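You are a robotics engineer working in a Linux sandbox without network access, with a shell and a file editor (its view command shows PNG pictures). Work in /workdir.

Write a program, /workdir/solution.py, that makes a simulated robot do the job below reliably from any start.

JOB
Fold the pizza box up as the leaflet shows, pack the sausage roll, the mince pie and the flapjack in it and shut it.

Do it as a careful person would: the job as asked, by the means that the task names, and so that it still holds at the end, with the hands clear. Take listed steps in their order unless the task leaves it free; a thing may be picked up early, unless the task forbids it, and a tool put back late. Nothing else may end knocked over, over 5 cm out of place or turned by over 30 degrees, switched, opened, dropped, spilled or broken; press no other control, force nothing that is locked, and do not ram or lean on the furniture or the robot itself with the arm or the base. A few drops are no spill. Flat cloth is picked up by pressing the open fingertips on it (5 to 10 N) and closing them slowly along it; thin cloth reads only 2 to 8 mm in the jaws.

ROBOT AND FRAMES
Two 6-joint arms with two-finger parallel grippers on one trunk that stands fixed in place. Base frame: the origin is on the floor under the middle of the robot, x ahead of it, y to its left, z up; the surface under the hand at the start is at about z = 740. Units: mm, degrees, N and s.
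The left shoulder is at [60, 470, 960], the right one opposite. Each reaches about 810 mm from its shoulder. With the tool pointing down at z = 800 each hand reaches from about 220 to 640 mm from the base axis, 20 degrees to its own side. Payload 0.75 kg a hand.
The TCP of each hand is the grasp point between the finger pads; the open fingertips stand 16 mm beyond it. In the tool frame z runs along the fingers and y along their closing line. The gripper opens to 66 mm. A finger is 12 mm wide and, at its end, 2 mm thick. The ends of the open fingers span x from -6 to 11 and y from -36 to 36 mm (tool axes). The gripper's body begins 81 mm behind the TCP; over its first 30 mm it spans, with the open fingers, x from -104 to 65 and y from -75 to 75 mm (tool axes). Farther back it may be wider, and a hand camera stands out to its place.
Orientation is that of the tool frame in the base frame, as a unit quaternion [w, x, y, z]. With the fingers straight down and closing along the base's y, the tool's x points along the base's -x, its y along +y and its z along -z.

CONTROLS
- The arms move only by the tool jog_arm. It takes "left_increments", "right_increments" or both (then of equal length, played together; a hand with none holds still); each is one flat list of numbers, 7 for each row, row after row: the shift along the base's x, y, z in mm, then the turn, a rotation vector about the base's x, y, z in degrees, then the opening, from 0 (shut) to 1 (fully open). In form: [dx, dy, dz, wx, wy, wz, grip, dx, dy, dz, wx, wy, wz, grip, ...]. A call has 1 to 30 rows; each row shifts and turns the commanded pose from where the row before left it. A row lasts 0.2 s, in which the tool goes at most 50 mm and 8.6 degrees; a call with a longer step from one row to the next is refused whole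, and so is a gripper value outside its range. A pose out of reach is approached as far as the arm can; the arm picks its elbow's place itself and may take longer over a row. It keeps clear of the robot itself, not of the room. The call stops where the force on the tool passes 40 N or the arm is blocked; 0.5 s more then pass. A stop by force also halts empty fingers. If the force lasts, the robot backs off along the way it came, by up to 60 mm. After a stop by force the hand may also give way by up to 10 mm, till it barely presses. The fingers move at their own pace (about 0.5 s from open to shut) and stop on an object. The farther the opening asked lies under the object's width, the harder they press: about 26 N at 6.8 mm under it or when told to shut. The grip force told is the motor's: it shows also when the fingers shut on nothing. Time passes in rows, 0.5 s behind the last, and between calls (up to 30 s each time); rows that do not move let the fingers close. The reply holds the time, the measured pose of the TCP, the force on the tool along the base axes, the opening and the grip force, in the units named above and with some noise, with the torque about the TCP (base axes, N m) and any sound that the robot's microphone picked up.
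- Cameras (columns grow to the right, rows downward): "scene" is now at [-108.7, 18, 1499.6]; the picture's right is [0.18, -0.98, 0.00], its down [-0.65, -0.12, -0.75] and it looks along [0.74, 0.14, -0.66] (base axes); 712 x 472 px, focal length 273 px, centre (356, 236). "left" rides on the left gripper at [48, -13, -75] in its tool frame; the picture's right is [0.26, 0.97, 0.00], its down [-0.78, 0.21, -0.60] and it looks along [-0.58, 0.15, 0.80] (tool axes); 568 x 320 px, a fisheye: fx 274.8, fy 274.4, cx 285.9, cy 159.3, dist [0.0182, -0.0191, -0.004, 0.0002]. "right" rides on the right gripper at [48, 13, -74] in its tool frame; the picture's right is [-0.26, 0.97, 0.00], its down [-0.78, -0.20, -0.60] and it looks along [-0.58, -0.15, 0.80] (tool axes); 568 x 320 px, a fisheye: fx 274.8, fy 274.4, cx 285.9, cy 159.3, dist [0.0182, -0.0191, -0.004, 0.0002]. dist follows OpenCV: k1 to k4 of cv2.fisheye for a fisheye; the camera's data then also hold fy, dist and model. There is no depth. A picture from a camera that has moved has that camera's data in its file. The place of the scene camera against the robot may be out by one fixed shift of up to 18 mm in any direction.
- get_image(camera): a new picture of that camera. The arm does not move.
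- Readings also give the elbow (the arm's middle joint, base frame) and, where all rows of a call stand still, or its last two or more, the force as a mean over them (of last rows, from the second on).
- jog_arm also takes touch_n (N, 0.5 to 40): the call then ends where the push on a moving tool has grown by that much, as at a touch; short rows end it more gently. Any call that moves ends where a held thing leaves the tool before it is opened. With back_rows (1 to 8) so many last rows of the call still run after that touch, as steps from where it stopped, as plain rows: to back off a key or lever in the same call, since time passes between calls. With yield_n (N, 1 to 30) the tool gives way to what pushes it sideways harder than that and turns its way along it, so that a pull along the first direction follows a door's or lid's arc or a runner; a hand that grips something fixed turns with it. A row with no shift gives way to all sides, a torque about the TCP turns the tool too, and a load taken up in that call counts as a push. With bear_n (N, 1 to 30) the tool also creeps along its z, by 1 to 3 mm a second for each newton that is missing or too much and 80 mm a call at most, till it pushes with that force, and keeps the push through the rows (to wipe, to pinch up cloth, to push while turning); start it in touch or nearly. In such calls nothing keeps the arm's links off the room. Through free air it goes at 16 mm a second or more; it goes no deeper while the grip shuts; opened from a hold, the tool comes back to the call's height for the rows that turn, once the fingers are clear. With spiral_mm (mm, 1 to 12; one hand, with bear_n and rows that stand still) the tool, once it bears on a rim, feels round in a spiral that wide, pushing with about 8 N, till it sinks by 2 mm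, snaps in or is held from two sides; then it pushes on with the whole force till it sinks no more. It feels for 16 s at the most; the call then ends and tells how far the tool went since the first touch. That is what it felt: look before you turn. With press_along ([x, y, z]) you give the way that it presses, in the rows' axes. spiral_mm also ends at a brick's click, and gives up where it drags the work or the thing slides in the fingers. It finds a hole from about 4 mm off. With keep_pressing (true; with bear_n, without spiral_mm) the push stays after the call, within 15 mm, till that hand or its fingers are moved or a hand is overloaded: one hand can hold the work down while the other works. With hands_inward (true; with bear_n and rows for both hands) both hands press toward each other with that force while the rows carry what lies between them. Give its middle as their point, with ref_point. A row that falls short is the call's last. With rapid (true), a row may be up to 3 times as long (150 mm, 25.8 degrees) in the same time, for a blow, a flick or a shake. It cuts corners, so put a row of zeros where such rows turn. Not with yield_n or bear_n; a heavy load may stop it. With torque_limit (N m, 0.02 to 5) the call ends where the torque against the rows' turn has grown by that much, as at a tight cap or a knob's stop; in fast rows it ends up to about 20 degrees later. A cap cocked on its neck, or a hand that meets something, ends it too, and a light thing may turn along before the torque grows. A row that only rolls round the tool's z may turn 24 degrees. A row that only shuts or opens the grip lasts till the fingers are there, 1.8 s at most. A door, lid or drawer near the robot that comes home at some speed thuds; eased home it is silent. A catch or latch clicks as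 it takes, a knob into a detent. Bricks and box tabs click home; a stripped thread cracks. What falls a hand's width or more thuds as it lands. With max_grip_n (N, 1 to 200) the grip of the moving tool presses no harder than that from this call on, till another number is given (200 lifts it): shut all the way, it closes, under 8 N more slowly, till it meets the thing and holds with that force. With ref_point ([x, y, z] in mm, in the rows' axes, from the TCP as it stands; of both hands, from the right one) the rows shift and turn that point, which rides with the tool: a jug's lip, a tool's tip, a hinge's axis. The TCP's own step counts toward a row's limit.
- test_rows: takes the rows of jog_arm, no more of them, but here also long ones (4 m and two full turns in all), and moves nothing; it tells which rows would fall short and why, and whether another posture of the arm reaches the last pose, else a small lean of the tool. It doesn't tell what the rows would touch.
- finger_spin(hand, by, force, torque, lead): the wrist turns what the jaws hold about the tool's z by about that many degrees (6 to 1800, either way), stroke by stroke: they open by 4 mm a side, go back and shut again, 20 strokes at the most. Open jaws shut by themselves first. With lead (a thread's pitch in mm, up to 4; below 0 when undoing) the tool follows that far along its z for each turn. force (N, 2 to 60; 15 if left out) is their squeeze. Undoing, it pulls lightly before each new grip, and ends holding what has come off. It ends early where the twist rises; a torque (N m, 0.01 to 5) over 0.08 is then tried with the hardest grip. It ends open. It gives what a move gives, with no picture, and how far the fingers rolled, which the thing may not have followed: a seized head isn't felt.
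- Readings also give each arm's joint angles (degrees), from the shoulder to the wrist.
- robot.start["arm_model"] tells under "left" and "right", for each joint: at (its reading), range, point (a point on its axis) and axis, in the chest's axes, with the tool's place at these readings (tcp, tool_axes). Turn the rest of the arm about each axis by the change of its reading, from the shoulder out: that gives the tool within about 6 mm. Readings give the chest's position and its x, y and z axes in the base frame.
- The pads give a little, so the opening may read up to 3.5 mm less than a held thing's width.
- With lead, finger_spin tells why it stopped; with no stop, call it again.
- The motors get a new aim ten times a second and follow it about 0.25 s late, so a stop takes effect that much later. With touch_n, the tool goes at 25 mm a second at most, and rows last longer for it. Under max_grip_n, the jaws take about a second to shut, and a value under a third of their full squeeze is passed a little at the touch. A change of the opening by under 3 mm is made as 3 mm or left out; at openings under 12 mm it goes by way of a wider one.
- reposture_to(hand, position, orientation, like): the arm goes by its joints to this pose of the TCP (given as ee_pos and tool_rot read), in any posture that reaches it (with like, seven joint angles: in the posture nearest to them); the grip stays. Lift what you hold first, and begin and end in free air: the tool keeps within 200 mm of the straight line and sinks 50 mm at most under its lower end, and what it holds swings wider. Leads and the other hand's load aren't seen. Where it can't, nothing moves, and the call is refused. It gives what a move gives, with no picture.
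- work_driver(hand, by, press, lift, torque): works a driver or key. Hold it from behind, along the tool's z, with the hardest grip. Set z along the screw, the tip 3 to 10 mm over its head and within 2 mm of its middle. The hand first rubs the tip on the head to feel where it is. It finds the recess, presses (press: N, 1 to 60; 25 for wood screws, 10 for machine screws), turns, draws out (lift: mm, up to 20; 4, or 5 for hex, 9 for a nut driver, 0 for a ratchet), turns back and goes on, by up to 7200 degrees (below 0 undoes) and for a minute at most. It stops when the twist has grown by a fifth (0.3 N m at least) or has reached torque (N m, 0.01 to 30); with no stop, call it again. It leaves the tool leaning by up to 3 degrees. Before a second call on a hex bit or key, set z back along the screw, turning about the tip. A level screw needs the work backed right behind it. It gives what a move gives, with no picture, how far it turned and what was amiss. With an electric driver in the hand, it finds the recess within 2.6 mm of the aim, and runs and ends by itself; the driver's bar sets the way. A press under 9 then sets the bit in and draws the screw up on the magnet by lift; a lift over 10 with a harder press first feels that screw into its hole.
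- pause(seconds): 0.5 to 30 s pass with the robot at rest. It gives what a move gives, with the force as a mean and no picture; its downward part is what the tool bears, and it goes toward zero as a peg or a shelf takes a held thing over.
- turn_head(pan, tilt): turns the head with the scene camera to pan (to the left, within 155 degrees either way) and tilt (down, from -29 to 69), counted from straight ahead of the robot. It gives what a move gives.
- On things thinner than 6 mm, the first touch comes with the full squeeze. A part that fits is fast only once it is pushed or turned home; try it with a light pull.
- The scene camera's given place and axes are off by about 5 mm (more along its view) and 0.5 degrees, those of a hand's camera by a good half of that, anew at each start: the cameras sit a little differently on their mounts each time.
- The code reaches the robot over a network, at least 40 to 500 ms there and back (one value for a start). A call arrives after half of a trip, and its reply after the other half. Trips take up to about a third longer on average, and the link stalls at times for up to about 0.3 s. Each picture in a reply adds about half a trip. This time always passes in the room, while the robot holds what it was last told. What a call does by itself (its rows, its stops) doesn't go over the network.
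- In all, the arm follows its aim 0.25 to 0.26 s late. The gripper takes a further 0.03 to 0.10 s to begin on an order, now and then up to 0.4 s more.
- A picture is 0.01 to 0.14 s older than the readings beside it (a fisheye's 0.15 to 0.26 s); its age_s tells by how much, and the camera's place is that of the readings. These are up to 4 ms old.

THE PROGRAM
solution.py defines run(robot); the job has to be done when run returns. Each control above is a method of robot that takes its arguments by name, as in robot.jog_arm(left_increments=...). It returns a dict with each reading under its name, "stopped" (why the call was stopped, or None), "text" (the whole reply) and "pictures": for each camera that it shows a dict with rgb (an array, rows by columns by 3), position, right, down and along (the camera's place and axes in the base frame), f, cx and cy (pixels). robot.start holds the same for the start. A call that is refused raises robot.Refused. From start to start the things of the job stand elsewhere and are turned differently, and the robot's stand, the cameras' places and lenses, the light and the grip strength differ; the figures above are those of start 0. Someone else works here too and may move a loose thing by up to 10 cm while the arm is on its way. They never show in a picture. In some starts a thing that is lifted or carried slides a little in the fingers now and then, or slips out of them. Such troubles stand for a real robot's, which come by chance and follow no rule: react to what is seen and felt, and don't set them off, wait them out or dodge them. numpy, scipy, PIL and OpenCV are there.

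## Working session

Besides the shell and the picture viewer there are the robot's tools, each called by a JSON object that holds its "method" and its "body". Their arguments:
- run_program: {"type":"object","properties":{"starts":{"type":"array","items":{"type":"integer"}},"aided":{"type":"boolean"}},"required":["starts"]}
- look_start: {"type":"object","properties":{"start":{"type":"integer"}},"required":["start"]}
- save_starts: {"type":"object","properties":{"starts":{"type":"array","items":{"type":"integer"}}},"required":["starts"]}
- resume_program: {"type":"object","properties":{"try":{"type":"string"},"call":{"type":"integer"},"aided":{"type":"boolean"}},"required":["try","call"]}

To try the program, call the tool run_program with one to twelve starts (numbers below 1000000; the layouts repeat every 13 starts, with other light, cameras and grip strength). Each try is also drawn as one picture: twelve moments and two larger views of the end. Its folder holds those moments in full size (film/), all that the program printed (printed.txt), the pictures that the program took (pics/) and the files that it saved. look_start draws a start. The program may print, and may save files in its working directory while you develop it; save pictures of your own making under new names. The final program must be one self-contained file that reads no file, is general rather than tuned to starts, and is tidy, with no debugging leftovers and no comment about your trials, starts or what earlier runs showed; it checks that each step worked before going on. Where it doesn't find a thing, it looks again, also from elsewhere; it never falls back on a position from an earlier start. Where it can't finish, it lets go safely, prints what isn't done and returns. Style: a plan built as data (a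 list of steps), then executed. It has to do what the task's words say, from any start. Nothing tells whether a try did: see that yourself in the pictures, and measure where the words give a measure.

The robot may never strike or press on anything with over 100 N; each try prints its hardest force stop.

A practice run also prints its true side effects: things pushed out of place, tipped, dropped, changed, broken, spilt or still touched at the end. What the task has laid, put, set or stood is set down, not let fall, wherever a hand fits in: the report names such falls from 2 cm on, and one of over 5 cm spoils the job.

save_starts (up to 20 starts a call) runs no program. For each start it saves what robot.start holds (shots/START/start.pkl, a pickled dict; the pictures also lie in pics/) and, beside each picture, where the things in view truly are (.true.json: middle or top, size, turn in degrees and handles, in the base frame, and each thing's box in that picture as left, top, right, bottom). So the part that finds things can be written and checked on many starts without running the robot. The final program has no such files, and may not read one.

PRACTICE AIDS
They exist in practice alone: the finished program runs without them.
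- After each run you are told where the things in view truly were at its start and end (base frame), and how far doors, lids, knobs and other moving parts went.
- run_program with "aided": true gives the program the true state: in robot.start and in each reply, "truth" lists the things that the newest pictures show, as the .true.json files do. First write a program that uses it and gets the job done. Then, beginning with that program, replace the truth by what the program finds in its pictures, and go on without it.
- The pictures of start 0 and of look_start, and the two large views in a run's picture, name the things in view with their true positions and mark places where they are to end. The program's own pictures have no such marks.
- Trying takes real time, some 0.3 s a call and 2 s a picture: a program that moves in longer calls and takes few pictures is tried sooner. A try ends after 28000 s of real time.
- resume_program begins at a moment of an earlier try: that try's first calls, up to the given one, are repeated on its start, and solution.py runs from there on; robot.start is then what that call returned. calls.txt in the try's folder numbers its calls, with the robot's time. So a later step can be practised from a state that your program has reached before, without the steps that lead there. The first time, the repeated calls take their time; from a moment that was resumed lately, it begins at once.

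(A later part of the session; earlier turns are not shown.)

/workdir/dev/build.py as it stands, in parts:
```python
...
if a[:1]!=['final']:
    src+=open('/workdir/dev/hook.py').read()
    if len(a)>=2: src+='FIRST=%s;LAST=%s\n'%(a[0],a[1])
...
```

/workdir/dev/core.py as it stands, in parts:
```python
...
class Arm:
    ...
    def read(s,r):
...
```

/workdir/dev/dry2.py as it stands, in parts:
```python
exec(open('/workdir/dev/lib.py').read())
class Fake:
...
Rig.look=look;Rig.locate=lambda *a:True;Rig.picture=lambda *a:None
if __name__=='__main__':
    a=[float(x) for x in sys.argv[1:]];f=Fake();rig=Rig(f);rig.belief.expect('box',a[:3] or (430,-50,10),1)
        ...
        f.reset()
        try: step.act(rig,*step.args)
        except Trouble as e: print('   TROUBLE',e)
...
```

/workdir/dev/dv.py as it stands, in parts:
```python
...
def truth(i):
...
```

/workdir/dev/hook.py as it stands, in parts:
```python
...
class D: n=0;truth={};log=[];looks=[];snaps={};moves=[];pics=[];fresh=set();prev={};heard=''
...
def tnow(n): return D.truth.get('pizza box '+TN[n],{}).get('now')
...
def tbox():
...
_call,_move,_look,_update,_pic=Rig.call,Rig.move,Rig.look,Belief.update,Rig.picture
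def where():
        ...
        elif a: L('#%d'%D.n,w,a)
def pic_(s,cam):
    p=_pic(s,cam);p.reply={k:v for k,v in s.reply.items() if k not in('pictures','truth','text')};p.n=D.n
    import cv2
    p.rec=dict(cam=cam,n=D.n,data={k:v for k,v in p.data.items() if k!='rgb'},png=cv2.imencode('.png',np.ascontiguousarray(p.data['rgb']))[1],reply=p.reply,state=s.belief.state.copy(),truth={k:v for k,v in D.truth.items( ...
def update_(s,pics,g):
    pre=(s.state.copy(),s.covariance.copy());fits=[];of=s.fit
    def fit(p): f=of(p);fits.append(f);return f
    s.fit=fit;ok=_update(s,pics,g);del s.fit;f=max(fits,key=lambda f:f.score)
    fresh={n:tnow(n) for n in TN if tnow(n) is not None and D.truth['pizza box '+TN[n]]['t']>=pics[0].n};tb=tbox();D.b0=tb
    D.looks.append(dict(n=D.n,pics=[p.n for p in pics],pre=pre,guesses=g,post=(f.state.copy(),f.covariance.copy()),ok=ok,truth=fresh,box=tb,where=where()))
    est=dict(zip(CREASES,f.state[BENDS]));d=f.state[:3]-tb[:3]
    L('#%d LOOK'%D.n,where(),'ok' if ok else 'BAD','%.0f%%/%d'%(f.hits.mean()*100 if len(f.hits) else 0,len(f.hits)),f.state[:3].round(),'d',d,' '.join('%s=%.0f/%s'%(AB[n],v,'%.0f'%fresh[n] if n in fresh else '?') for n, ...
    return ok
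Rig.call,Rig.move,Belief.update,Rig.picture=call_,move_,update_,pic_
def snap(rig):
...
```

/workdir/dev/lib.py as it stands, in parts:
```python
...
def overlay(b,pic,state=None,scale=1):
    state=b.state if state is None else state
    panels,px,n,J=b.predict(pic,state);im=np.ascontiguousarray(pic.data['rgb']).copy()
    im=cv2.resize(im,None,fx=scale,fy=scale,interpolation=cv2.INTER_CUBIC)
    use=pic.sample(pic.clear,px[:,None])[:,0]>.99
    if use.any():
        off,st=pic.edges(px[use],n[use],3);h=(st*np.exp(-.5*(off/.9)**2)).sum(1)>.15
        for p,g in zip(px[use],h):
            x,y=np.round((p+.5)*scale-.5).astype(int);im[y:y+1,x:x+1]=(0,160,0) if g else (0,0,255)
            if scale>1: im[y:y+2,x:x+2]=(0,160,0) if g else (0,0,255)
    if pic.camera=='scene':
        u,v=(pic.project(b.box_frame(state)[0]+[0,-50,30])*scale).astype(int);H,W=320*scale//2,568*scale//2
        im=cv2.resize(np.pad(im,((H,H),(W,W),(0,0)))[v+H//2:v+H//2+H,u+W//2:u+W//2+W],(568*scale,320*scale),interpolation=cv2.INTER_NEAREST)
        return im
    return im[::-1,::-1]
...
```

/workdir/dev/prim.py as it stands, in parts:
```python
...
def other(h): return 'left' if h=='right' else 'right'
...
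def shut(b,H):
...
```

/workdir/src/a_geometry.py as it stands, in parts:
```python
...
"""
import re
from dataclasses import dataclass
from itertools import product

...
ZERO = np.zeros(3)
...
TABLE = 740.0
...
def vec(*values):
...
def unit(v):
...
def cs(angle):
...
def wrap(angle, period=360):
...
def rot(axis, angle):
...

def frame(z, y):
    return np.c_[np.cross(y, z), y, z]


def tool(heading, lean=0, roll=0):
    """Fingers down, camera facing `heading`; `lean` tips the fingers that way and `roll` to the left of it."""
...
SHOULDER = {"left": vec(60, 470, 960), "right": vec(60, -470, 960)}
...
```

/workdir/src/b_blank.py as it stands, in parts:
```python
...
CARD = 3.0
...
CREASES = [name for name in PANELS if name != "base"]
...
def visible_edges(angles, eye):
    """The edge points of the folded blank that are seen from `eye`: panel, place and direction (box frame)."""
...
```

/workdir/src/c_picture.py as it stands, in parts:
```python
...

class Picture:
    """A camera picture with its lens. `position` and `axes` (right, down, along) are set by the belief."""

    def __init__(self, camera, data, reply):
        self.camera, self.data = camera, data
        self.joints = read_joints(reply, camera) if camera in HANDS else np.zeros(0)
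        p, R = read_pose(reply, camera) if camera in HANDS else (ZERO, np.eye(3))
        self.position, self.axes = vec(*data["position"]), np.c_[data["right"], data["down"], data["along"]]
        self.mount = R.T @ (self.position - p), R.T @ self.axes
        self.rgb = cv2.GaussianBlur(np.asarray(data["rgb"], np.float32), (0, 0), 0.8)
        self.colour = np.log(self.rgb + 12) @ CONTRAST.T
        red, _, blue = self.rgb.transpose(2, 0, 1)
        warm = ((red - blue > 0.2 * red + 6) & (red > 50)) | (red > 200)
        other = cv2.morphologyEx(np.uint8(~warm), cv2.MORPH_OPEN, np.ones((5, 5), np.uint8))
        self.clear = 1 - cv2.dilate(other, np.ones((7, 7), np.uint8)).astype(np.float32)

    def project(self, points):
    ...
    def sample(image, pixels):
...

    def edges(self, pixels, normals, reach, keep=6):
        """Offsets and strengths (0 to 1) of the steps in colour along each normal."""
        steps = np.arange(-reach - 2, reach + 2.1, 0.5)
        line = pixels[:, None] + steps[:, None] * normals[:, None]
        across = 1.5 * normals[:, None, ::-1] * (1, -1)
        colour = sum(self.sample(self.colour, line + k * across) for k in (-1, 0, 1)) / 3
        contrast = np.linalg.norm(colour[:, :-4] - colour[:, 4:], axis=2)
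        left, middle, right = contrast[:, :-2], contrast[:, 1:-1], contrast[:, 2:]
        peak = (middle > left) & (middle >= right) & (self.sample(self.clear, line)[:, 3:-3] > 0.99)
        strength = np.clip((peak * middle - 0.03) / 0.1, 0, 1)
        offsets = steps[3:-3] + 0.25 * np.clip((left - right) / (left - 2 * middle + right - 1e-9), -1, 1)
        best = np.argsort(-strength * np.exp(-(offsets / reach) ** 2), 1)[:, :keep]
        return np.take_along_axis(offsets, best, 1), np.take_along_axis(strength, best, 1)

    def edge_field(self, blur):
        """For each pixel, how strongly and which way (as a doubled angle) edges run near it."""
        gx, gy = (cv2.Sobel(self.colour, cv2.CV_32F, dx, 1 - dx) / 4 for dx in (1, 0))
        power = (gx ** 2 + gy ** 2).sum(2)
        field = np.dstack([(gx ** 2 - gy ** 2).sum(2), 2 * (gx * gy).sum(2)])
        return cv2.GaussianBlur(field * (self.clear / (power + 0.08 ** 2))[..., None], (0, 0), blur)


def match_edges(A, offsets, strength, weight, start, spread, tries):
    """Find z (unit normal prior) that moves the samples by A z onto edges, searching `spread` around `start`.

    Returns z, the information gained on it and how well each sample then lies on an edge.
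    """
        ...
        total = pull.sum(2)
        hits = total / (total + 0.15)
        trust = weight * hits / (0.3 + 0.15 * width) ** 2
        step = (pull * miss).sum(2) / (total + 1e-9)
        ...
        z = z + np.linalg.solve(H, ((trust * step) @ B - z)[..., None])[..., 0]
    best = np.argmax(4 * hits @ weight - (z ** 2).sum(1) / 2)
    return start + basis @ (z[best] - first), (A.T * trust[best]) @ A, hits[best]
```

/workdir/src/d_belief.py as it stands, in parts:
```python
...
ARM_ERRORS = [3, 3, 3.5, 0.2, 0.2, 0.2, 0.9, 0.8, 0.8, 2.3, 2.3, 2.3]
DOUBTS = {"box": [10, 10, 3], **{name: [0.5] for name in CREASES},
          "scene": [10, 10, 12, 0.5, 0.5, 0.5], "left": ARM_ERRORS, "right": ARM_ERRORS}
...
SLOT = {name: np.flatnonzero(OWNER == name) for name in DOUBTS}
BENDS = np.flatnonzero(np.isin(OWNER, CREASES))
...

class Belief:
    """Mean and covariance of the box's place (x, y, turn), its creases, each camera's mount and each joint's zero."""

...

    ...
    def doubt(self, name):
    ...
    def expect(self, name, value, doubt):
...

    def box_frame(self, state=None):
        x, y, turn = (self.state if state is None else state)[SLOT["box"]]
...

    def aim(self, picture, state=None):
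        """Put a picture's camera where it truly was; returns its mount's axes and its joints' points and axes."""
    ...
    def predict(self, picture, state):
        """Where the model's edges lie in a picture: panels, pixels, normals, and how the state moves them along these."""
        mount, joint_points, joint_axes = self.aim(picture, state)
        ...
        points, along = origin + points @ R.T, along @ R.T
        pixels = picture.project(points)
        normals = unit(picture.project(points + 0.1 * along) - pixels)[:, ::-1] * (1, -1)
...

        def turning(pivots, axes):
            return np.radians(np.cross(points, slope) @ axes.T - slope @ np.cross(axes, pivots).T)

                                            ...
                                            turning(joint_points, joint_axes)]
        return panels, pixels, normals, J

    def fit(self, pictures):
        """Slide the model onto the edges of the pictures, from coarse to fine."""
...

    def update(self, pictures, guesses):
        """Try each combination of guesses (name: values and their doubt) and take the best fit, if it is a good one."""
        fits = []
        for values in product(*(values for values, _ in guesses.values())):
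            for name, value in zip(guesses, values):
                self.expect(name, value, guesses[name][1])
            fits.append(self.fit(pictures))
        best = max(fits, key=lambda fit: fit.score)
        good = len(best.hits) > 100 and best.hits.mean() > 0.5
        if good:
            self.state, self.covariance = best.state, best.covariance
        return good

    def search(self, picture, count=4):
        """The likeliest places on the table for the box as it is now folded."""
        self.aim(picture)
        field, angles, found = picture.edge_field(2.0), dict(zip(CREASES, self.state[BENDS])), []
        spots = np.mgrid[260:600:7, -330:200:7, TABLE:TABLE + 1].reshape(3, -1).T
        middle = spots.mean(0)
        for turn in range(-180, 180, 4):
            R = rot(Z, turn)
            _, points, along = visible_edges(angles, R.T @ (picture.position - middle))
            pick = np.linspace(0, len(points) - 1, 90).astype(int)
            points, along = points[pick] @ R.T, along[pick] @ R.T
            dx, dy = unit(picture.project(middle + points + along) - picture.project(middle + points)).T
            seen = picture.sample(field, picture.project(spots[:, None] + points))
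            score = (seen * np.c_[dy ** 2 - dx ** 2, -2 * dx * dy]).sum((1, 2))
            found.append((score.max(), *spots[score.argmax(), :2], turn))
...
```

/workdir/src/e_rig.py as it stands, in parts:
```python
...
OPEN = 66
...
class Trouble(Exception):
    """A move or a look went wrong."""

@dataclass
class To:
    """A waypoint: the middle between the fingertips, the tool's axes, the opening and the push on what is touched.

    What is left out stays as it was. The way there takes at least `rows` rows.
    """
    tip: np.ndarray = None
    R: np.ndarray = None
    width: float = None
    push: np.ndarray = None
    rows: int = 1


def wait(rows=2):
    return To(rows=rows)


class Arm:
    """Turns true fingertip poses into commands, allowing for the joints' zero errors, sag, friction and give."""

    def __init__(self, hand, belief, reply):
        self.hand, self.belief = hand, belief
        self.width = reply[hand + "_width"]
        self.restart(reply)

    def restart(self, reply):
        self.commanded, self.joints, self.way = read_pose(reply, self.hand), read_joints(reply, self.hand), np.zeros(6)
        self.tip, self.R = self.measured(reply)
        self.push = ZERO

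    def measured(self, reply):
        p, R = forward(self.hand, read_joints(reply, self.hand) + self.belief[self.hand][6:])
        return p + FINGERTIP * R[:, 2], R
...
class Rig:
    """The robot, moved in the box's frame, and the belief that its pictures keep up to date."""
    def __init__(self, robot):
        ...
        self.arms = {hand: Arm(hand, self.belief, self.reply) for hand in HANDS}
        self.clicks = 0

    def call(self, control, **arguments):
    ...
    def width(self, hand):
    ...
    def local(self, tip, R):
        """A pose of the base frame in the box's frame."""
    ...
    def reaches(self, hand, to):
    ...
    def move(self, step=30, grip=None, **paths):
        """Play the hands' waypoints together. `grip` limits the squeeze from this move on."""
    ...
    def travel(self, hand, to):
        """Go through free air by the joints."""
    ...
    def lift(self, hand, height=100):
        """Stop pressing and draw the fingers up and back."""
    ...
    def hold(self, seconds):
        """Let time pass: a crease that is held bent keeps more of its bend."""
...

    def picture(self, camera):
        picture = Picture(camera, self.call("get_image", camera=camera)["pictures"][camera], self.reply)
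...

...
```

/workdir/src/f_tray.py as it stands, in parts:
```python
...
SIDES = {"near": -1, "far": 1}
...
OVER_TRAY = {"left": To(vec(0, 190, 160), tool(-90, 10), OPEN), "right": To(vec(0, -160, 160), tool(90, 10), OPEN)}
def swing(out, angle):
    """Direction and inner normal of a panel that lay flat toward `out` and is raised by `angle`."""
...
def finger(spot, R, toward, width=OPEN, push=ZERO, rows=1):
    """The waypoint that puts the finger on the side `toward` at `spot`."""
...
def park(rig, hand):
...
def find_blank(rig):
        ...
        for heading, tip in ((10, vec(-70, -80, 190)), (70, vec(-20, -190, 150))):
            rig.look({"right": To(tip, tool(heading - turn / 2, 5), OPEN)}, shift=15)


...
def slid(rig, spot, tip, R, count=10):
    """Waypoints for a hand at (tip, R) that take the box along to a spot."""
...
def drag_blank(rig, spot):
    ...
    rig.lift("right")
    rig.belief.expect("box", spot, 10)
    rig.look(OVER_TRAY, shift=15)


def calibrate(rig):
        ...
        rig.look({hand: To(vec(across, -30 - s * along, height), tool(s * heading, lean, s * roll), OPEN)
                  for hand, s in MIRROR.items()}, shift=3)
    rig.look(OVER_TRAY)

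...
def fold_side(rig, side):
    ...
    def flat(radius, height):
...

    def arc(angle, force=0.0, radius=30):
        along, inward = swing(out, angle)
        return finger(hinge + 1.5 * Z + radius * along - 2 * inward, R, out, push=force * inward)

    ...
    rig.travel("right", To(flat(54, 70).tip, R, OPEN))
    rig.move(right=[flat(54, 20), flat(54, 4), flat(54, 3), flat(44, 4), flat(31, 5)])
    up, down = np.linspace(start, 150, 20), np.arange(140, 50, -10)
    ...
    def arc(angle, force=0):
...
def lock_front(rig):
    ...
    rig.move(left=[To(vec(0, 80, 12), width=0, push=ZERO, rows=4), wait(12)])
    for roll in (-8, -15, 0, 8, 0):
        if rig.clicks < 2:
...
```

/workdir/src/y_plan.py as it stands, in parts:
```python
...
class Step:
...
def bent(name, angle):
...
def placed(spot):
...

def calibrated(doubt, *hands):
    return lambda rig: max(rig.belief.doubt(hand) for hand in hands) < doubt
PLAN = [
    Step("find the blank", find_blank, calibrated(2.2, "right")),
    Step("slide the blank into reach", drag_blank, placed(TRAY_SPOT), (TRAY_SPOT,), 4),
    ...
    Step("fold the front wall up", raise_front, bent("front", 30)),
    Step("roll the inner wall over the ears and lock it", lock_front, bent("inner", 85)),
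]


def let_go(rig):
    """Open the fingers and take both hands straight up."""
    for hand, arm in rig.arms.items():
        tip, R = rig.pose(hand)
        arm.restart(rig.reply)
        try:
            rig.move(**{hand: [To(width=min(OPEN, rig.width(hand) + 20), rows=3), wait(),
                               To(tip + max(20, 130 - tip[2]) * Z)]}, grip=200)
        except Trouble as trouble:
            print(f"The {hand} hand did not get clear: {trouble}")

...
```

View /workdir/pics/m.png

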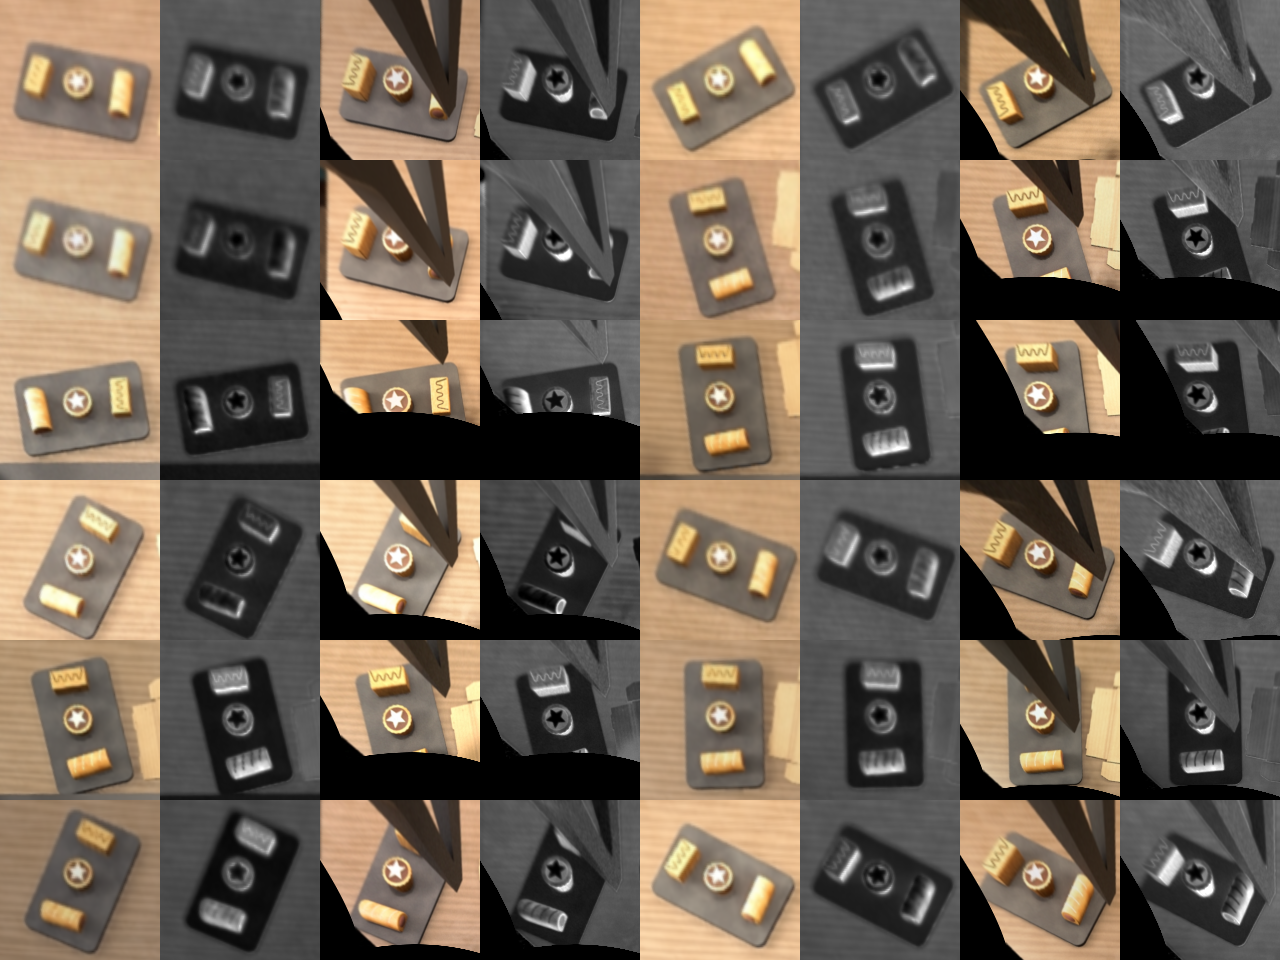

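```bash
cd /workdir; python - <<'E'
s=open('src/c_picture.py').read()
s=s.replace('''    """A camera picture with its lens. `position` and `axes` (right, down, along) are set by the belief."""

    def __init__(self, camera, data, reply):''','''    """A camera picture with its lens. `position` and `axes` (right, down, along) are set by the belief.

    `clear` marks where edges count: with `card_only`, away from everything dark or grey, such as the arms.
    """

    def __init__(self, camera, data, reply, card_only=True):''')
s=s.replace("np.uint8(~warm)","np.uint8(~warm & card_only)")
s=s.replace('''    def edges(self, pixels''','''    def project_edges(self, points, along):
        """Pixels and normals of edge points, and how far a shift of each point moves it along its normal."""
        pixels = self.project(points)
        normals = unit(self.project(points + 0.1 * along) - pixels)[:, ::-1] * (1, -1)
        slope = [((self.project(points + 0.01 * e) - pixels) * normals).sum(1) * 100 for e in (X, Y, Z)]
        return pixels, normals, np.stack(slope, 1)

    def edges(self, pixels''')
i=s.index("    def edge_field");j=s.index("def match_edges")
s=s[:i]+'''    def search(self, outline, spots, turns, blur):
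        """How well edges run along `outline(turn)` at each spot: the best score there, and its turn."""
        gx, gy = (cv2.Sobel(self.colour, cv2.CV_32F, dx, 1 - dx) / 4 for dx in (1, 0))
        power = (gx ** 2 + gy ** 2).sum(2)
        field = np.dstack([(gx ** 2 - gy ** 2).sum(2), 2 * (gx * gy).sum(2)])
        field = cv2.GaussianBlur(field * (self.clear / (power + 0.08 ** 2))[..., None], (0, 0), blur)
        scores = []
        for turn in turns:
            points, along = outline(turn)
            nx, ny = self.project_edges(spots.mean(0) + points, along)[1].T
            seen = self.sample(field, self.project(spots[:, None] + points))
            scores.append((seen * np.c_[nx ** 2 - ny ** 2, 2 * nx * ny]).sum(2).mean(1))
        return np.max(scores, 0), np.array(turns)[np.argmax(scores, 0)]


def best_places(spots, scores, turns, count, apart):
    """The highest peaks of a search, as (x, y, turn)."""
    places = []
    for _ in range(count):
        best = scores.argmax()
        places.append(vec(*spots[best, :2], turns[best]))
        scores = np.where(np.linalg.norm(spots - spots[best], axis=1) < apart, -np.inf, scores)
    return places


'''+s[j:]
s=s.replace("def match_edges(A, offsets, strength, weight, start, spread, tries):","def match_edges(A, offsets, strength, start, spread, tries):")
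s=s.replace("trust = weight * hits","trust = EDGE_WEIGHT * hits").replace("4 * hits @ weight","4 * EDGE_WEIGHT * hits.sum(1)")
s=s.replace("\n\n\nclass Picture","\nEDGE_WEIGHT = 0.12\n\n\nclass Picture")
s+='''

@dataclass
class Fit:
    state: np.ndarray
    covariance: np.ndarray
    share: float = 0.0
    count: int = 0
    score: float = -np.inf


def fit_edges(pictures, predict, mean, covariance):
    """Slide a model onto the edges of the pictures, from coarse to fine.

    `predict(picture, state)` gives the pixels and normals of the model's edges, and how the state moves them.
    """
    L, z = np.linalg.cholesky(covariance), np.zeros(len(mean))
    for spread, tries in ((1, 24), (0.25, 8), (0.05, 1), (0, 1)):
        parts = []
        for picture in pictures:
            pixels, normals, J = predict(picture, mean + L @ z)
            use = picture.sample(picture.clear, pixels[:, None])[:, 0] > 0.99
            if use.any():
                A = J[use] @ L
                reach = min(60, 3 + 2.5 * spread * np.linalg.norm(A, axis=1).max())
                parts.append((A, *picture.edges(pixels[use], normals[use], reach)))
        if not parts:
            return Fit(mean, covariance)
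        z, information, hits = match_edges(*map(np.concatenate, zip(*parts)), z, spread, tries)
    covariance = L @ np.linalg.inv(information + np.eye(len(z))) @ L.T
    return Fit(mean + L @ z, covariance, hits.mean(), len(hits), (hits - 0.3).sum() / 2 - z @ z / 2)
'''
open('src/c_picture.py','w').write(s)

s=open('src/d_belief.py').read()
i=s.index("@dataclass");j=s.index("class Belief");s=s[:i]+s[j:]
s=s.replace('"box": [10, 10, 3]','"box": [100, 100, 90]')
i=s.index("        pixels = picture.project(points)");j=s.index("        def turning")
s=s[:i]+"        pixels, normals, slope = picture.project_edges(points, along)\n\n"+s[j:]
s=s.replace("return panels, pixels, normals, J","return pixels, normals, J").replace("in a picture: panels, pixels, normals,","in a picture: pixels, normals,")
s=s.replace('''    def box_frame''','''    def loosen(self, name, doubt):
        self.covariance[SLOT[name], SLOT[name]] += np.square(doubt)

    def box_frame''')
i=s.index("    def fit(self")
s=s[:i]+'''    def update(self, pictures, guesses):
        """Try each combination of guesses (name: values and their doubt) and take the best fit, if it is a good one."""
        fits = []
        for values in product(*(values for values, _ in guesses.values())):
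            trial = deepcopy(self)
            for name, value in zip(guesses, values):
                trial.expect(name, value, guesses[name][1])
            fits.append(fit_edges(pictures, self.predict, trial.state, trial.covariance))
        best = max(fits, key=lambda fit: fit.score)
        good = best.count > 100 and best.share > 0.6
        if good:
            self.state, self.covariance = best.state, best.covariance
        return good

    def search(self, picture):
        """The likeliest places on the table for the box as it is now folded."""
        spots = np.mgrid[260:600:7, -330:200:7, TABLE:TABLE + 1].reshape(3, -1).T

        def outline(turn):
            R = rot(Z, turn)
            _, points, along = visible_edges(dict(zip(CREASES, self.state[BENDS])),
                                             R.T @ (picture.position - spots.mean(0)))
            pick = np.linspace(0, len(points) - 1, 90).astype(int)
            return points[pick] @ R.T, along[pick] @ R.T

        return best_places(spots, *picture.search(outline, spots, range(-180, 180, 4), 2.0), 4, 15)
'''
open('src/d_belief.py','w').write(s)
s=open('src/a_geometry.py').read()
s=s.replace("import re\n","import re\nfrom copy import deepcopy\n")
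s=s.replace('''def frame(z, y):
    return np.c_[np.cross(y, z), y, z]
''','''def frame(z, y, toward):
    """Tool axes with the fingers along z, closing along y, and x on the side `toward`."""
    y = y * np.sign(np.cross(y, z) @ toward)
    return np.c_[np.cross(y, z), y, z]
''')
open('src/a_geometry.py','w').write(s)

s=open('src/e_rig.py').read()
i=s.index("    def picture(self")
s=s[:i]+'''    def picture(self, camera, card_only=True):
        picture = Picture(camera, self.call("get_image", camera=camera)["pictures"][camera], self.reply, card_only)
        self.belief.aim(picture)
        return picture

    def pictures(self, views):
        """Take the hands to those of their views that they reach, and pictures from there and from the head."""
        hands = [hand for hand, to in views.items() if self.reaches(hand, to)]
        for hand in hands:
            self.travel(hand, views[hand])
        self.hold(0.6)
        return [self.picture(camera) for camera in (*hands, "scene")]

    def look(self, views, changed=None, shift=6):
        """Measure the box anew. `changed` gives the range of angles for each crease that may have been bent."""
        belief = self.belief
        belief.loosen("box", vec(shift, shift, shift / 3))
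        for name in CREASES:
            belief.loosen(name, 3 if abs(belief[name]) > 3 else shift / 10)
        guesses = {name: (np.linspace(low, high, 1 + int((high - low + 15) / 20)), 8)
                   for name, (low, high) in (changed or {}).items()}
        for _ in range(3):
            pictures = self.pictures(views)
            if belief.update(pictures, guesses):
                return
            self.locate(pictures[-1], guesses)
        raise Trouble("the box is not seen")

    def locate(self, scene, guesses):
        """Find the box anywhere on the table."""
        self.belief.aim(scene)
        places = [self.belief["box"], *self.belief.search(scene)]
        return self.belief.update([scene], {"box": (places, vec(12, 12, 4)), **guesses})
'''
open('src/e_rig.py','w').write(s)

s=open('src/f_tray.py').read()
s=s.replace("OPEN), shift=15)","OPEN), shift=0)").replace("OPEN)}, shift=15)","OPEN)}, shift=0)").replace("shift=3)","shift=0)")
s=s.replace('''    rig.belief.expect("box", spot, 10)
    rig.look(OVER_TRAY, shift=15)''','''    rig.belief.expect("box", spot, vec(12, 12, 5))
    rig.look(OVER_TRAY)''')
s=s.replace("flat(44, 4), flat(31, 5)])","flat(45, 3), flat(38, 5)])")
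s=s.replace('''    def arc(angle, force=0.0, radius=30):
        along, inward = swing(out, angle)
''','''    def arc(angle, force=0.0, radius=None):
        along, inward = swing(out, angle)
        radius = radius or np.interp(angle, (17, 45), (38, 30))
''')
s=s.replace("for roll in (-8, -15, 0, 8, 0):","for roll in (8, 0, -8, -15, 0, 10, 0):")
open('src/f_tray.py','w').write(s)
E
cat > src/g_lid.py <<'E'
# ---------------------------------------------------------------- leaflet 6 to 8: back wall, wings, flap
# The lid's `slope` is the sum of the back wall's and the lid's creases: 0 lying flat, 180 shut.

LID_SPOT, SHUT_SPOT = vec(385, 27, 0), vec(360, -25, -10)
FRONT_GRIP, FRONT_AXES = vec(0, 82.7, 14), tool(0, 10)
OVER_LID = {"left": To(vec(0, 170, 170), tool(-90, 25), OPEN), "right": To(vec(-90, -290, 230), tool(50, 20), OPEN)}


def lid_now(rig):
    return rig.belief["back"], rig.belief["back"] + rig.belief["lid"]


def on_lid(back, slope, distance):
    """The point on the lid's middle line at a distance from its hinge."""
    return vec(0, -86.6, CARD / 2) + 45.1 * swing(-Y, back)[0] + distance * swing(-Y, slope)[0]


def drawn_back(to, distance):
    return To(to.tip - distance * to.R[:, 2], to.R, to.width, to.push)


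def lid_views(rig):
    return OVER_LID if rig.belief["back"] > 10 else OVER_TRAY


def grip_front(rig):
    rig.travel("left", To(FRONT_GRIP + 80 * Z, FRONT_AXES, 40))
    rig.move(left=[To(FRONT_GRIP), To(width=0), wait(), To(push=-12 * Z, rows=2)], grip=200)
    if not 5 < rig.width("left") < 12:
        raise Trouble("the front wall is not in the fingers")


def free_front(rig):
    rig.move(left=[To(push=ZERO), To(width=40), wait(), To(FRONT_GRIP + 90 * Z)])


def slide_tray(rig, spot):
    """Slide the tray over the table by its front wall."""
    rig.travel("right", To(*rig.local(vec(330, -420, 1000), tool(50, 20)), OPEN))
    grip_front(rig)
    rig.move(left=[To(push=ZERO), *slid(rig, spot, FRONT_GRIP, FRONT_AXES), wait()])
    rig.belief.expect("box", spot, vec(8, 8, 4))
    free_front(rig)
    rig.look(lid_views(rig))


def raise_back(rig):
    """Tip the tray so that a finger gets under the lid's end, stand the lid up on the back wall and hold it there."""
    R, edge = tool(0, 10, 25), vec(0, 88, 0)

    def behind(back, bend, distance=177, force=0):
        inward = swing(-Y, back + bend)[1]
        return finger(on_lid(back, back + bend, distance) - 2 * inward, R, -Y, push=force * inward)

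    def tipped(angle, force):
        return To(edge + rot(X, -angle) @ (FRONT_GRIP - edge), rot(X, -angle) @ FRONT_AXES, push=-force * Z, rows=3)

    start = max(8, lid_now(rig)[1] - 8)
    rig.travel("right", To(behind(start, 0, 235).tip + 100 * Z, R, OPEN))
    grip_front(rig)
    rig.move(left=tipped(12 if start < 15 else 0, 3))
    rig.move(right=[behind(start - 1, 0, 230), wait(), behind(start, 0, 173)])
    rig.move(left=[tipped(0, 3), To(push=-15 * Z)])
    rig.move(right=[*(behind(0.9 * a, 0.1 * a, 175, 1) for a in np.arange(start + 5, 97, 5)),
                    behind(87, 20, force=1), behind(88, 27, force=1)])
    rig.hold(30)
    rig.move(right=[*(behind(40 + 48 * k, 10 + 17 * k) for k in np.linspace(0.9, 0, 8)),
                    behind(45, 0, 240), behind(50, 0, 255)])
    free_front(rig)
    rig.look(OVER_LID, {"back": (15, 55), "lid": (10, 10)})


def wing_grip(s, back, slope, bend, width, slant=12, distance=120, push=ZERO):
    """Fingers that come down along the lid and hold a wing, bent by `bend`, by its faces."""
    along, inward = swing(-Y, slope)
    c, sn = cs(bend)
    wing, normal = s * c * X + sn * inward, c * inward - s * sn * X
    R = frame(-cs(slant)[0] * along - cs(slant)[1] * wing, normal, wing)
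    return To(on_lid(back, slope, distance) + 77 * s * X + 21 * wing, R, width, push)


def pinch(rig, hand, name):
    rig.move(**{hand: [To(width=0), wait()]})
    if rig.width(hand) < 0.8:
        raise Trouble(f"the fingers missed the {name}")


def fold_wing(rig, side):
    name, (back, slope) = side + " wing", lid_now(rig)

    def grip(bend, width=0):
        return wing_grip(SIDES[side], back, slope, bend, width)

    rig.travel("right", drawn_back(grip(60, OPEN), 120))
    grip_front(rig)
    rig.move(right=[drawn_back(grip(40, OPEN), 70), wait(), grip(40, OPEN)])
    pinch(rig, "right", name)
    rig.move(right=[*map(grip, np.linspace(50, 115, 8)), wait(3), *map(grip, (100, 85, 60)), To(width=40), wait(),
                    drawn_back(grip(60, 40), 120)])
    free_front(rig)
    rig.look(OVER_LID, {name: (15, 60)})


def fold_flap(rig):
    back, slope = lid_now(rig)

    def grip(bend, width=0, lower=0.0):
        spot = on_lid(back - 0.6 * lower, slope - lower, 162.3) + 14 * swing(-Y, slope - lower + bend)[0]
        return To(spot, tool(0, 5, 90 - slope + lower - bend), width)

    start = rig.belief["flap"]
    rig.travel("right", drawn_back(grip(start, OPEN), 90))
    grip_front(rig)
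    rig.move(right=grip(start, OPEN))
    pinch(rig, "right", "flap")
    rig.move(right=[grip(a, 0, a / 115 * (slope - 35)) for a in np.linspace(start + 10, 115, 12)]
             + [grip(90, 0, slope - 40), grip(60, 0, -5), To(width=40), wait(), drawn_back(grip(60, 40), 70)])
    free_front(rig)
    rig.look(OVER_LID, {"flap": (15, 60), "back": (back, back)})


def crease_flap(rig):
    """Pinch the flap flat against the lid for a while, so that it stays bent past square and finds its way in."""
    rest_back, rest = lid_now(rig)

    def astride(slope, skew, width=OPEN, push=0.0, pull=0.0, bias=0.0):
        """One finger on the lid's outside, the other on the flap's, their closing line `skew` off the lid's normal."""
        along, inward = swing(-Y, slope)
        back = np.interp(slope, (rest - 20, rest, 100), (rest_back - 18, rest_back, 87))
        closing = cs(skew)[1] * along + cs(skew)[0] * inward
        return To(on_lid(back, slope, 134) - 1.5 * inward + width / 2 * closing, tool(0, 5, 90 - slope + skew + bias),
                  width, push * inward + pull * along)

    def squeezed(bend):
        c, s = cs(bend)
        gap = vec(28 + 27 * c + 1.5 * s, 1.5 + 27 * s - 1.5 * c)
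        slope, push, bias = (np.interp(bend, (100, 170), ends) for ends in ((100, 85), (1.2, 0.5), (0, 12)))
        return astride(slope, min(np.degrees(np.arctan2(*gap)), 90 - bend / 2), np.hypot(*gap), push,
                       np.interp(bend, (70, 120), (0, 1.5)), bias)

    low = rest - 8
    rig.travel("right", drawn_back(astride(low, low - 38), 80))
    grip_front(rig)
    rig.move(right=[astride(a, a - 38, push=1.5 * (a - low) / (100 - low)) for a in np.linspace(low, 100, 12)]
             + [wait(), *map(squeezed, range(55, 177, 5))])
    pinch(rig, "right", "flap")
    rig.hold(30)
    rig.move(right=[astride(85, np.interp(w, (10, OPEN), (0, 45)), w) for w in np.linspace(12, OPEN, 10)]
             + [astride(a, a - 40) for a in np.linspace(85, low, 6)] + [drawn_back(astride(low, low - 40), 80)])
    free_front(rig)
    rig.look(OVER_LID, {"flap": (60, 105), "back": (rest_back, rest_back), "lid": (15, 15)})
E
cat > src/h_food.py <<'E'
# ---------------------------------------------------------------- packing

@dataclass
class Bake:
    """`rim` is the height of the outline that is seen from above; `spot` is its place in the box."""
    name: str
    length: float
    width: float
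    rim: float
    spot: np.ndarray
    lean: float

    @property
    def round(self):
        return self.length == self.width

    def outline(self, turn):
        """Points on the outline, from the middle of the foot, and its direction there."""
        if self.round:
            c, s = cs(np.arange(0, 360, 9))
            points, along = self.width / 2 * np.c_[c, s], np.c_[-s, c]
        else:
            half = vec(self.length, self.width) / 2
            corners = half * [(1, 1), (-1, 1), (-1, -1), (1, -1)]
            sides = np.roll(corners, -1, 0) - corners
            points = np.vstack([corners + k * sides for k in np.linspace(0.12, 0.88, 10)])
            along = np.tile(unit(sides), (10, 1))
        R = rot(Z, turn)[:, :2]
        return points @ R.T + self.rim * Z, along @ R.T

    def predict(self, picture, place):
        points, along = self.outline(place[3])
        pixels, normals, slope = picture.project_edges(place[:3] + points, along)
        return pixels, normals, np.c_[slope, np.radians(np.cross(points, slope) @ Z)]

    def fit(self, pictures, place, doubt):
        """Fit the place (x, y and z of the foot, turn)."""
        return fit_edges(pictures, self.predict, place, np.diag(vec(doubt, doubt, 2.5, doubt) ** 2))


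BAKES = [Bake("sausage roll", 80, 38, 13, vec(31, -32, CARD), 20),
         Bake("mince pie", 55, 55, 21, vec(0, 36, CARD), 10),
         Bake("flapjack", 70, 36, 19, vec(-31, -32, CARD), 20)]
SLATE = TABLE + 8
SOFT_GRIP = 4


def over(rig, bake, place, height):
    """The left hand's open fingers astride a bake, at a height over its foot."""
    toward = np.degrees(np.arctan2(*(place[:3] - SHOULDER["left"])[1::-1]))
    heading = toward if bake.round else toward + wrap(place[3] - toward, 180)
    return To(*rig.local(place[:3] + height * Z, tool(heading, bake.lean)), OPEN)


def inspect(rig, bake, place, doubt, scene=()):
    """Where the left hand's camera sees this bake near a place, or None."""
    rig.hold(0.6)
    pictures = [rig.picture("left", card_only=False), *scene]
    fits = {other.name: other.fit(pictures, place, doubt) for other in BAKES}
    own = fits[bake.name]
    return own.state if own.share > 0.7 and own.score == max(fit.score for fit in fits.values()) else None


def find_bake(rig, bake):
    """Search the table from the head, then check the likeliest places from close above."""
    park(rig, "left")
    rig.hold(0.6)
    scene = rig.picture("scene", card_only=False)
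    spots = np.mgrid[220:680:4, -100:540:4, SLATE:SLATE + 1].reshape(3, -1).T
    scores, turns = scene.search(bake.outline, spots, [0] if bake.round else range(0, 180, 10), 1.0)
    for x, y, turn in best_places(spots, scores, turns, 4, 45):
        place = vec(x, y, SLATE, turn)
        view = over(rig, bake, place, 100)
        if rig.reaches("left", view):
            rig.travel("left", view)
            place = inspect(rig, bake, place, 8, [scene])
            if place is not None:
                return place
    raise Trouble(f"the {bake.name} is not seen")


def pack(rig, bake):
    """Take a bake softly, carry it low over the front wall and set it down in its place."""
    place = find_bake(rig, bake)
    rig.move(left=[over(rig, bake, place, 42), wait()])
    place = inspect(rig, bake, place, 3)
    if place is None:
        raise Trouble(f"the {bake.name} has moved")
    grasp = over(rig, bake, place, 6)
    rig.move(left=[To(grasp.tip + 20 * Z, grasp.R), wait(), To(grasp.tip, rows=3), wait()])
    rig.move(left=[To(width=0), wait(6)], grip=SOFT_GRIP)
    R, down = tool(-90, bake.lean), bake.spot + 5 * Z
    for path in ([To(grasp.tip + 36 * Z, rows=4)], [To(vec(down[0], 150, 48), R, rows=6)],
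                 [To(vec(down[0], 140, 66), rows=2), To(vec(*down[:2], 66), rows=5), wait()],
                 [To(down + 15 * Z, rows=4), wait(), To(down, rows=3), wait()]):
        if abs(rig.width("left") + 3 - bake.width) > 7:
            raise Trouble(f"the {bake.name} is not in the fingers")
        rig.move(left=path, step=20)
    rig.move(left=[To(width=min(OPEN, rig.width("left") + 10)), wait(3), To(down + 95 * Z, rows=4)])
    rig.move(left=To(width=OPEN, rows=2), grip=200)
    origin, axes = rig.belief.box_frame()
    place = inspect(rig, bake, vec(*origin + axes @ bake.spot, rig.belief["box"][2] + 90), 8)
    if place is not None:
        rig.packed[bake.name] = axes.T @ (place[:3] - origin)
E
cat > src/i_shut.py <<'E'
# ---------------------------------------------------------------- leaflet 9: shutting

OVER_SHUT = {"left": To(vec(-20, 190, 150), tool(-80, 20), OPEN), "right": To(vec(-90, -170, 190), tool(50, 15), OPEN)}


def tuck_wings(rig):
    """Lower the lid while the left hand holds the near wing in and the right presses on the far one and the lid."""
    rest_back, rest = lid_now(rig)

    def back(slope):
        return np.interp(slope, (rest, 108), (rest_back, 90))

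    def spring(slope):
        """The force that holds the lid down."""
        return np.interp(slope, (55, 95, 180), (0, 1.5, 7.8)) * swing(-Y, slope)[1]

    def far(slope, bend, push=ZERO, clear=0, lift=0):
        along, inward = swing(-Y, slope)
        (c, s), (cr, sr) = cs(bend), cs(24)
        ck, sk = cs(np.interp(slope, (30, 110, 160), (82, 30, -20)))
        R = frame(ck * (cr * inward - sr * X) - sk * along, cr * X + sr * inward, -along)
        spot = on_lid(back(slope), slope, 118) + (77 + 24 * c / s) * X + (24 - lift) * inward
        return finger(spot + (1.5 + clear) * (s * X - c * inward), R, X, push=push)

    def near(slope, bend, width=0, push=ZERO):
        return wing_grip(-1, back(slope), slope, bend, width, 32, 122, push)

    upright, start = max(86, rest), far(rest, 57, clear=8, lift=35)
    rig.travel("right", To(start.tip + 110 * swing(-Y, rest)[0], start.R, OPEN))
    rig.travel("left", drawn_back(near(upright, 57, 44), 110))
    rig.move(right=[start, wait(), *(far(a, 57, 0.6 * spring(a), 4) for a in np.linspace(rest, upright, 6)), wait()])
    rig.move(left=[drawn_back(near(upright, 57, 44), 50), wait(), near(upright, 57, 44), wait()])
    pinch(rig, "left", "near wing")
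    left, right = [], []
    for slope in np.arange(upright + 2, 145, 2):
        bend = np.interp(slope, (upright, 124, 134, 144), (57, 100, 100, 92))
        squeeze = 0.12 * (bend - 57) * X
        rearward = -np.interp(slope, (86, 95, 120, 150), (0, 2.5, 2.5, 0)) * swing(-Y, slope)[0]
        left.append(near(slope, bend, 0, 0.3 * spring(slope) + rearward + squeeze))
        right.append(far(slope, bend, 0.7 * spring(slope) - squeeze))
    rig.move(left=left, right=right)
    away = drawn_back(near(144, 90, 7), 45)
    rig.move(left=[near(144, 90, 7), wait(), away, To(away.tip + vec(-20, 50, 10))],
             right=[far(144, 100, spring(144), 8), wait(3)])
    rig.move(right=[*(far(a, 100, 0.8 * spring(a), 8) for a in (147, 150, 153, 156, 156)),
                    far(156, 100, 0.5 * spring(156), 10, -2), To(far(156, 100, clear=25).tip + 45 * Z, push=ZERO)])
    for name, angle in (("back", 90), ("near wing", 87), ("far wing", 87)):
        rig.belief.expect(name, angle, 3)
    rig.look(OVER_SHUT, {"lid": (10, 70)})


def press_lid(rig):
    """Press the lid home; its flap slides in behind the front wall."""
    R, slope = tool(-90, 20), lid_now(rig)[1]

    def on_top(slope, force):
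        inward = swing(-Y, slope)[1]
        return To(on_lid(90, slope, 135) - 3 * inward, R, 40, force * inward)

    rig.travel("left", To(on_top(slope - 15, 0).tip + 40 * Z, R, 40))
    rig.move(left=[on_top(slope - 15, 0), wait(), *(on_top(a, 5) for a in np.arange(slope - 10, 170, 4)),
                   *(on_top(a, 9) for a in (171, 174, 177, 180)), wait(4)])
    rig.lift("left")
    rig.look(OVER_SHUT, {"lid": (60, 90)})
E
python - <<'E'
s=open('/workdir/src/y_plan.py').read()
s=s.replace('''calibrated(2.2, "right")''','''lambda rig: rig.belief.doubt("box") < 6''')
s=s.replace('''bent("inner", 85)),
''','''bent("inner", 85)),
    Step("slide the tray to the left", slide_tray, placed(LID_SPOT), (LID_SPOT,)),
    Step("fold the near back ear in", fold_ear, bent("near back ear", 70), ("near", "back")),
    Step("fold the far back ear in", fold_ear, bent("far back ear", 70), ("far", "back")),
    Step("fold the back wall up", raise_back, bent("back", 32)),
    Step("fold the far wing in", fold_wing, bent("far wing", 48), ("far",)),
    Step("fold the near wing in", fold_wing, bent("near wing", 48), ("near",)),
    Step("fold the flap in", fold_flap, bent("flap", 45)),
    Step("crease the flap past square", crease_flap, bent("flap", 95)),
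    *(Step(f"pack the {bake.name}", pack, packed(bake), (bake,), 4) for bake in BAKES),
    Step("slide the box back", slide_tray, placed(SHUT_SPOT), (SHUT_SPOT,)),
    Step("lower the lid with its wings inside", tuck_wings, bent("lid", 55)),
    Step("press the lid shut", press_lid, bent("lid", 86)),
''').replace('''def calibrated''','''def packed(bake):
    return lambda rig: bake.name in rig.packed


def calibrated''')
open('/workdir/src/y_plan.py','w').write(s)
s=open('/workdir/src/e_rig.py').read()
s=s.replace("        self.clicks = 0\n","        self.clicks, self.packed = 0, {}\n")
open('/workdir/src/e_rig.py','w').write(s)
s=open('/workdir/dev/hook.py').read()
s=s.replace("def pic_(s,cam):\n    p=_pic(s,cam)","def pic_(s,cam,card_only=True):\n    p=_pic(s,cam,card_only)")
s=s.replace('''fits=[];of=s.fit
    def fit(p): f=of(p);fits.append(f);return f
    s.fit=fit;ok=_update(s,pics,g);del s.fit;f=max(fits,key=lambda f:f.score)''','''D.fits=[]
    ok=_update(s,pics,g);f=max(D.fits,key=lambda f:f.score)''')
s=s.replace("(f.hits.mean()*100 if len(f.hits) else 0,len(f.hits))","(f.share*100,f.count)")
s=s.replace("""'%.0f'%fresh[n] if n in fresh else '?') for n,v in est.items() if n in g or abs(v-fresh.get(n,v))>4))""","""'%.0f'%fresh[n] if n in fresh else '~%.0f'%(tnow(n) or 0)) for n,v in est.items() if n in g or abs(v-fresh.get(n,v))>5))""")
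s=s.replace("Rig.call,Rig.move,Belief","""_fe=fit_edges;D.fits=[]
def fit_edges(*a): f=_fe(*a);D.fits.append(f);return f
_inspect=inspect
def inspect(rig,bake,place,doubt,scene=()):
    D.fits=[];r=_inspect(rig,bake,place,doubt,scene);f=D.fits[[b.name for b in BAKES].index(bake.name)];t=D.truth.get(bake.name);off=rig.belief['box'][:2]-tbox()[:2]
    L('#%d INSPECT'%D.n,bake.name,'ok' if r is not None else 'BAD',['%.0f%%'%(f.share*100) for f in D.fits],f.state.round(),'from',(f.state-place).round(),'err',None if not t else vec(*(f.state[:2]-off-t['centre'][:2]),f.state[2]-t['foot_top_z'][0],wrap(f.state[3]-t['yaw'],180)),'tilt',t and t.get('tilt'));return r
Rig.call,Rig.move,Belief""")
open('/workdir/dev/hook.py','w').write(s)
s=open('/workdir/dev/dry2.py').read()
s=s.replace("if __name__","""def find_bake(rig,bake):
    p=vec(*{'s':(470,212),'m':(487,295),'f':(505,378)}[bake.name[0]],748,-10);rig.travel('left',over(rig,bake,p,100));rig.robot.minw=bake.width-3;return p
def inspect(rig,bake,place,*a): return place
_gf=grip_front
def grip_front(rig): rig.robot.minw=8;_gf(rig)
if __name__""").replace("TYP={","TYP={'near front ear':90,")
s=s.replace("        try: step.act","        if step.act is press_lid: rig.belief.expect('lid',68,1)\n        try: step.act")
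open('/workdir/dev/dry2.py','w').write(s)
s=open('/workdir/dev/lib.py').read()
s=s.replace("panels,px,n,J=","px,n,J=")
s+='''
def load(run):
    return pickle.load(open(glob.glob('/workdir/runs/%s*/out.pkl'%run)[0],'rb'))
def mkpic(rec,card_only=True):
    return Picture(rec['cam'],dict(rec['data'],rgb=cv2.imdecode(rec['png'],1)),rec['reply'],card_only)
'''
open('/workdir/dev/lib.py','w').write(s)
E
python dev/dry2.py | tail -20
```

```text
6 fold the far side              t257 l: lim 25(j2) q5 19 step 8 reach 479 r: lim 9(j2) q5 60 step 4 reach 576
7 fold the near front ear in     t308 l: lim 30(j2) q5 9 step 6 reach 479 r: lim 32(j2) q5 23 step 7 reach 431
8 fold the far front ear in      t360 l: lim 7(j2) q5 50 step 12 reach 585 r: lim 32(j2) q5 23 step 7 reach 431
9 start the front wall's crease  t379 l: lim 26(j2) q5 19 step 5 reach 479 r: lim 32(j2) q5 23 step 22 reach 527
10 fold the front wall up         t397 l: lim 32(j2) q5 24 step 7 reach 517 r: lim 31(j2) q5 23 step 7 reach 431
11 roll the inner wall over the e t421 l: lim 18(j2) q5 20 step 9 reach 546 r: lim 31(j2) q5 23 step 7 reach 431
12 slide the tray to the left     t436 l: lim 19(j2) q5 44 step 4 reach 545 r: lim 50(j2) q5 62 step 0 reach 471
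13 fold the near back ear in      t485 l: lim 20(j2) q5 50 step 5 reach 527 r: lim 34(j2) q5 6 step 12 reach 471
14 fold the far back ear in       t534 l: lim 27(j2) q5 41 step 5 reach 482 r: lim 18(j2) q5 48 step 4 reach 527
15 fold the back wall up          t587 l: lim 31(j2) q5 29 step 6 reach 474 r: lim 38(j2) q5 22 step 9 reach 549
16 fold the far wing in           t610 l: lim 31(j2) q5 44 step 5 reach 474 r: lim 18(j6) q5 50 step 5 reach 544
17 fold the near wing in          t632 l: lim 31(j2) q5 44 step 5 reach 474 r: lim 35(j6) q5 28 step 6 reach 394
18 fold the flap in               t653 l: lim 31(j2) q5 44 step 5 reach 474 r: lim 15(j5) q5 45 step 7 reach 565
19 crease the flap past square    t708 l: lim 31(j2) q5 44 step 5 reach 474 r: lim 44(j2) q5 35 step 10 reach 509
20 pack the sausage roll          t724 l: lim 18(j2) q5 26 step 10 reach 545
21 pack the mince pie             t739 l: lim 27(j2) q5 35 step 6 reach 504
22 pack the flapjack              t756 l: lim 25(j2) q5 18 step 8 reach 507
23 slide the box back             t770 l: lim 28(j2) q5 44 step 5 reach 505 r: lim 40(j3) q5 58 step 0 reach 334
24 lower the lid with its wings i t800 l: lim 8(j6) q5 26 step 12 reach 522 r: lim 21(j6) q5 51 step 7 reach 541
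25 press the lid shut             t812 l: lim 29(j2) q5 47 step 5 reach 537 r: lim 56(j3) q5 51 step 0 reach 343
```

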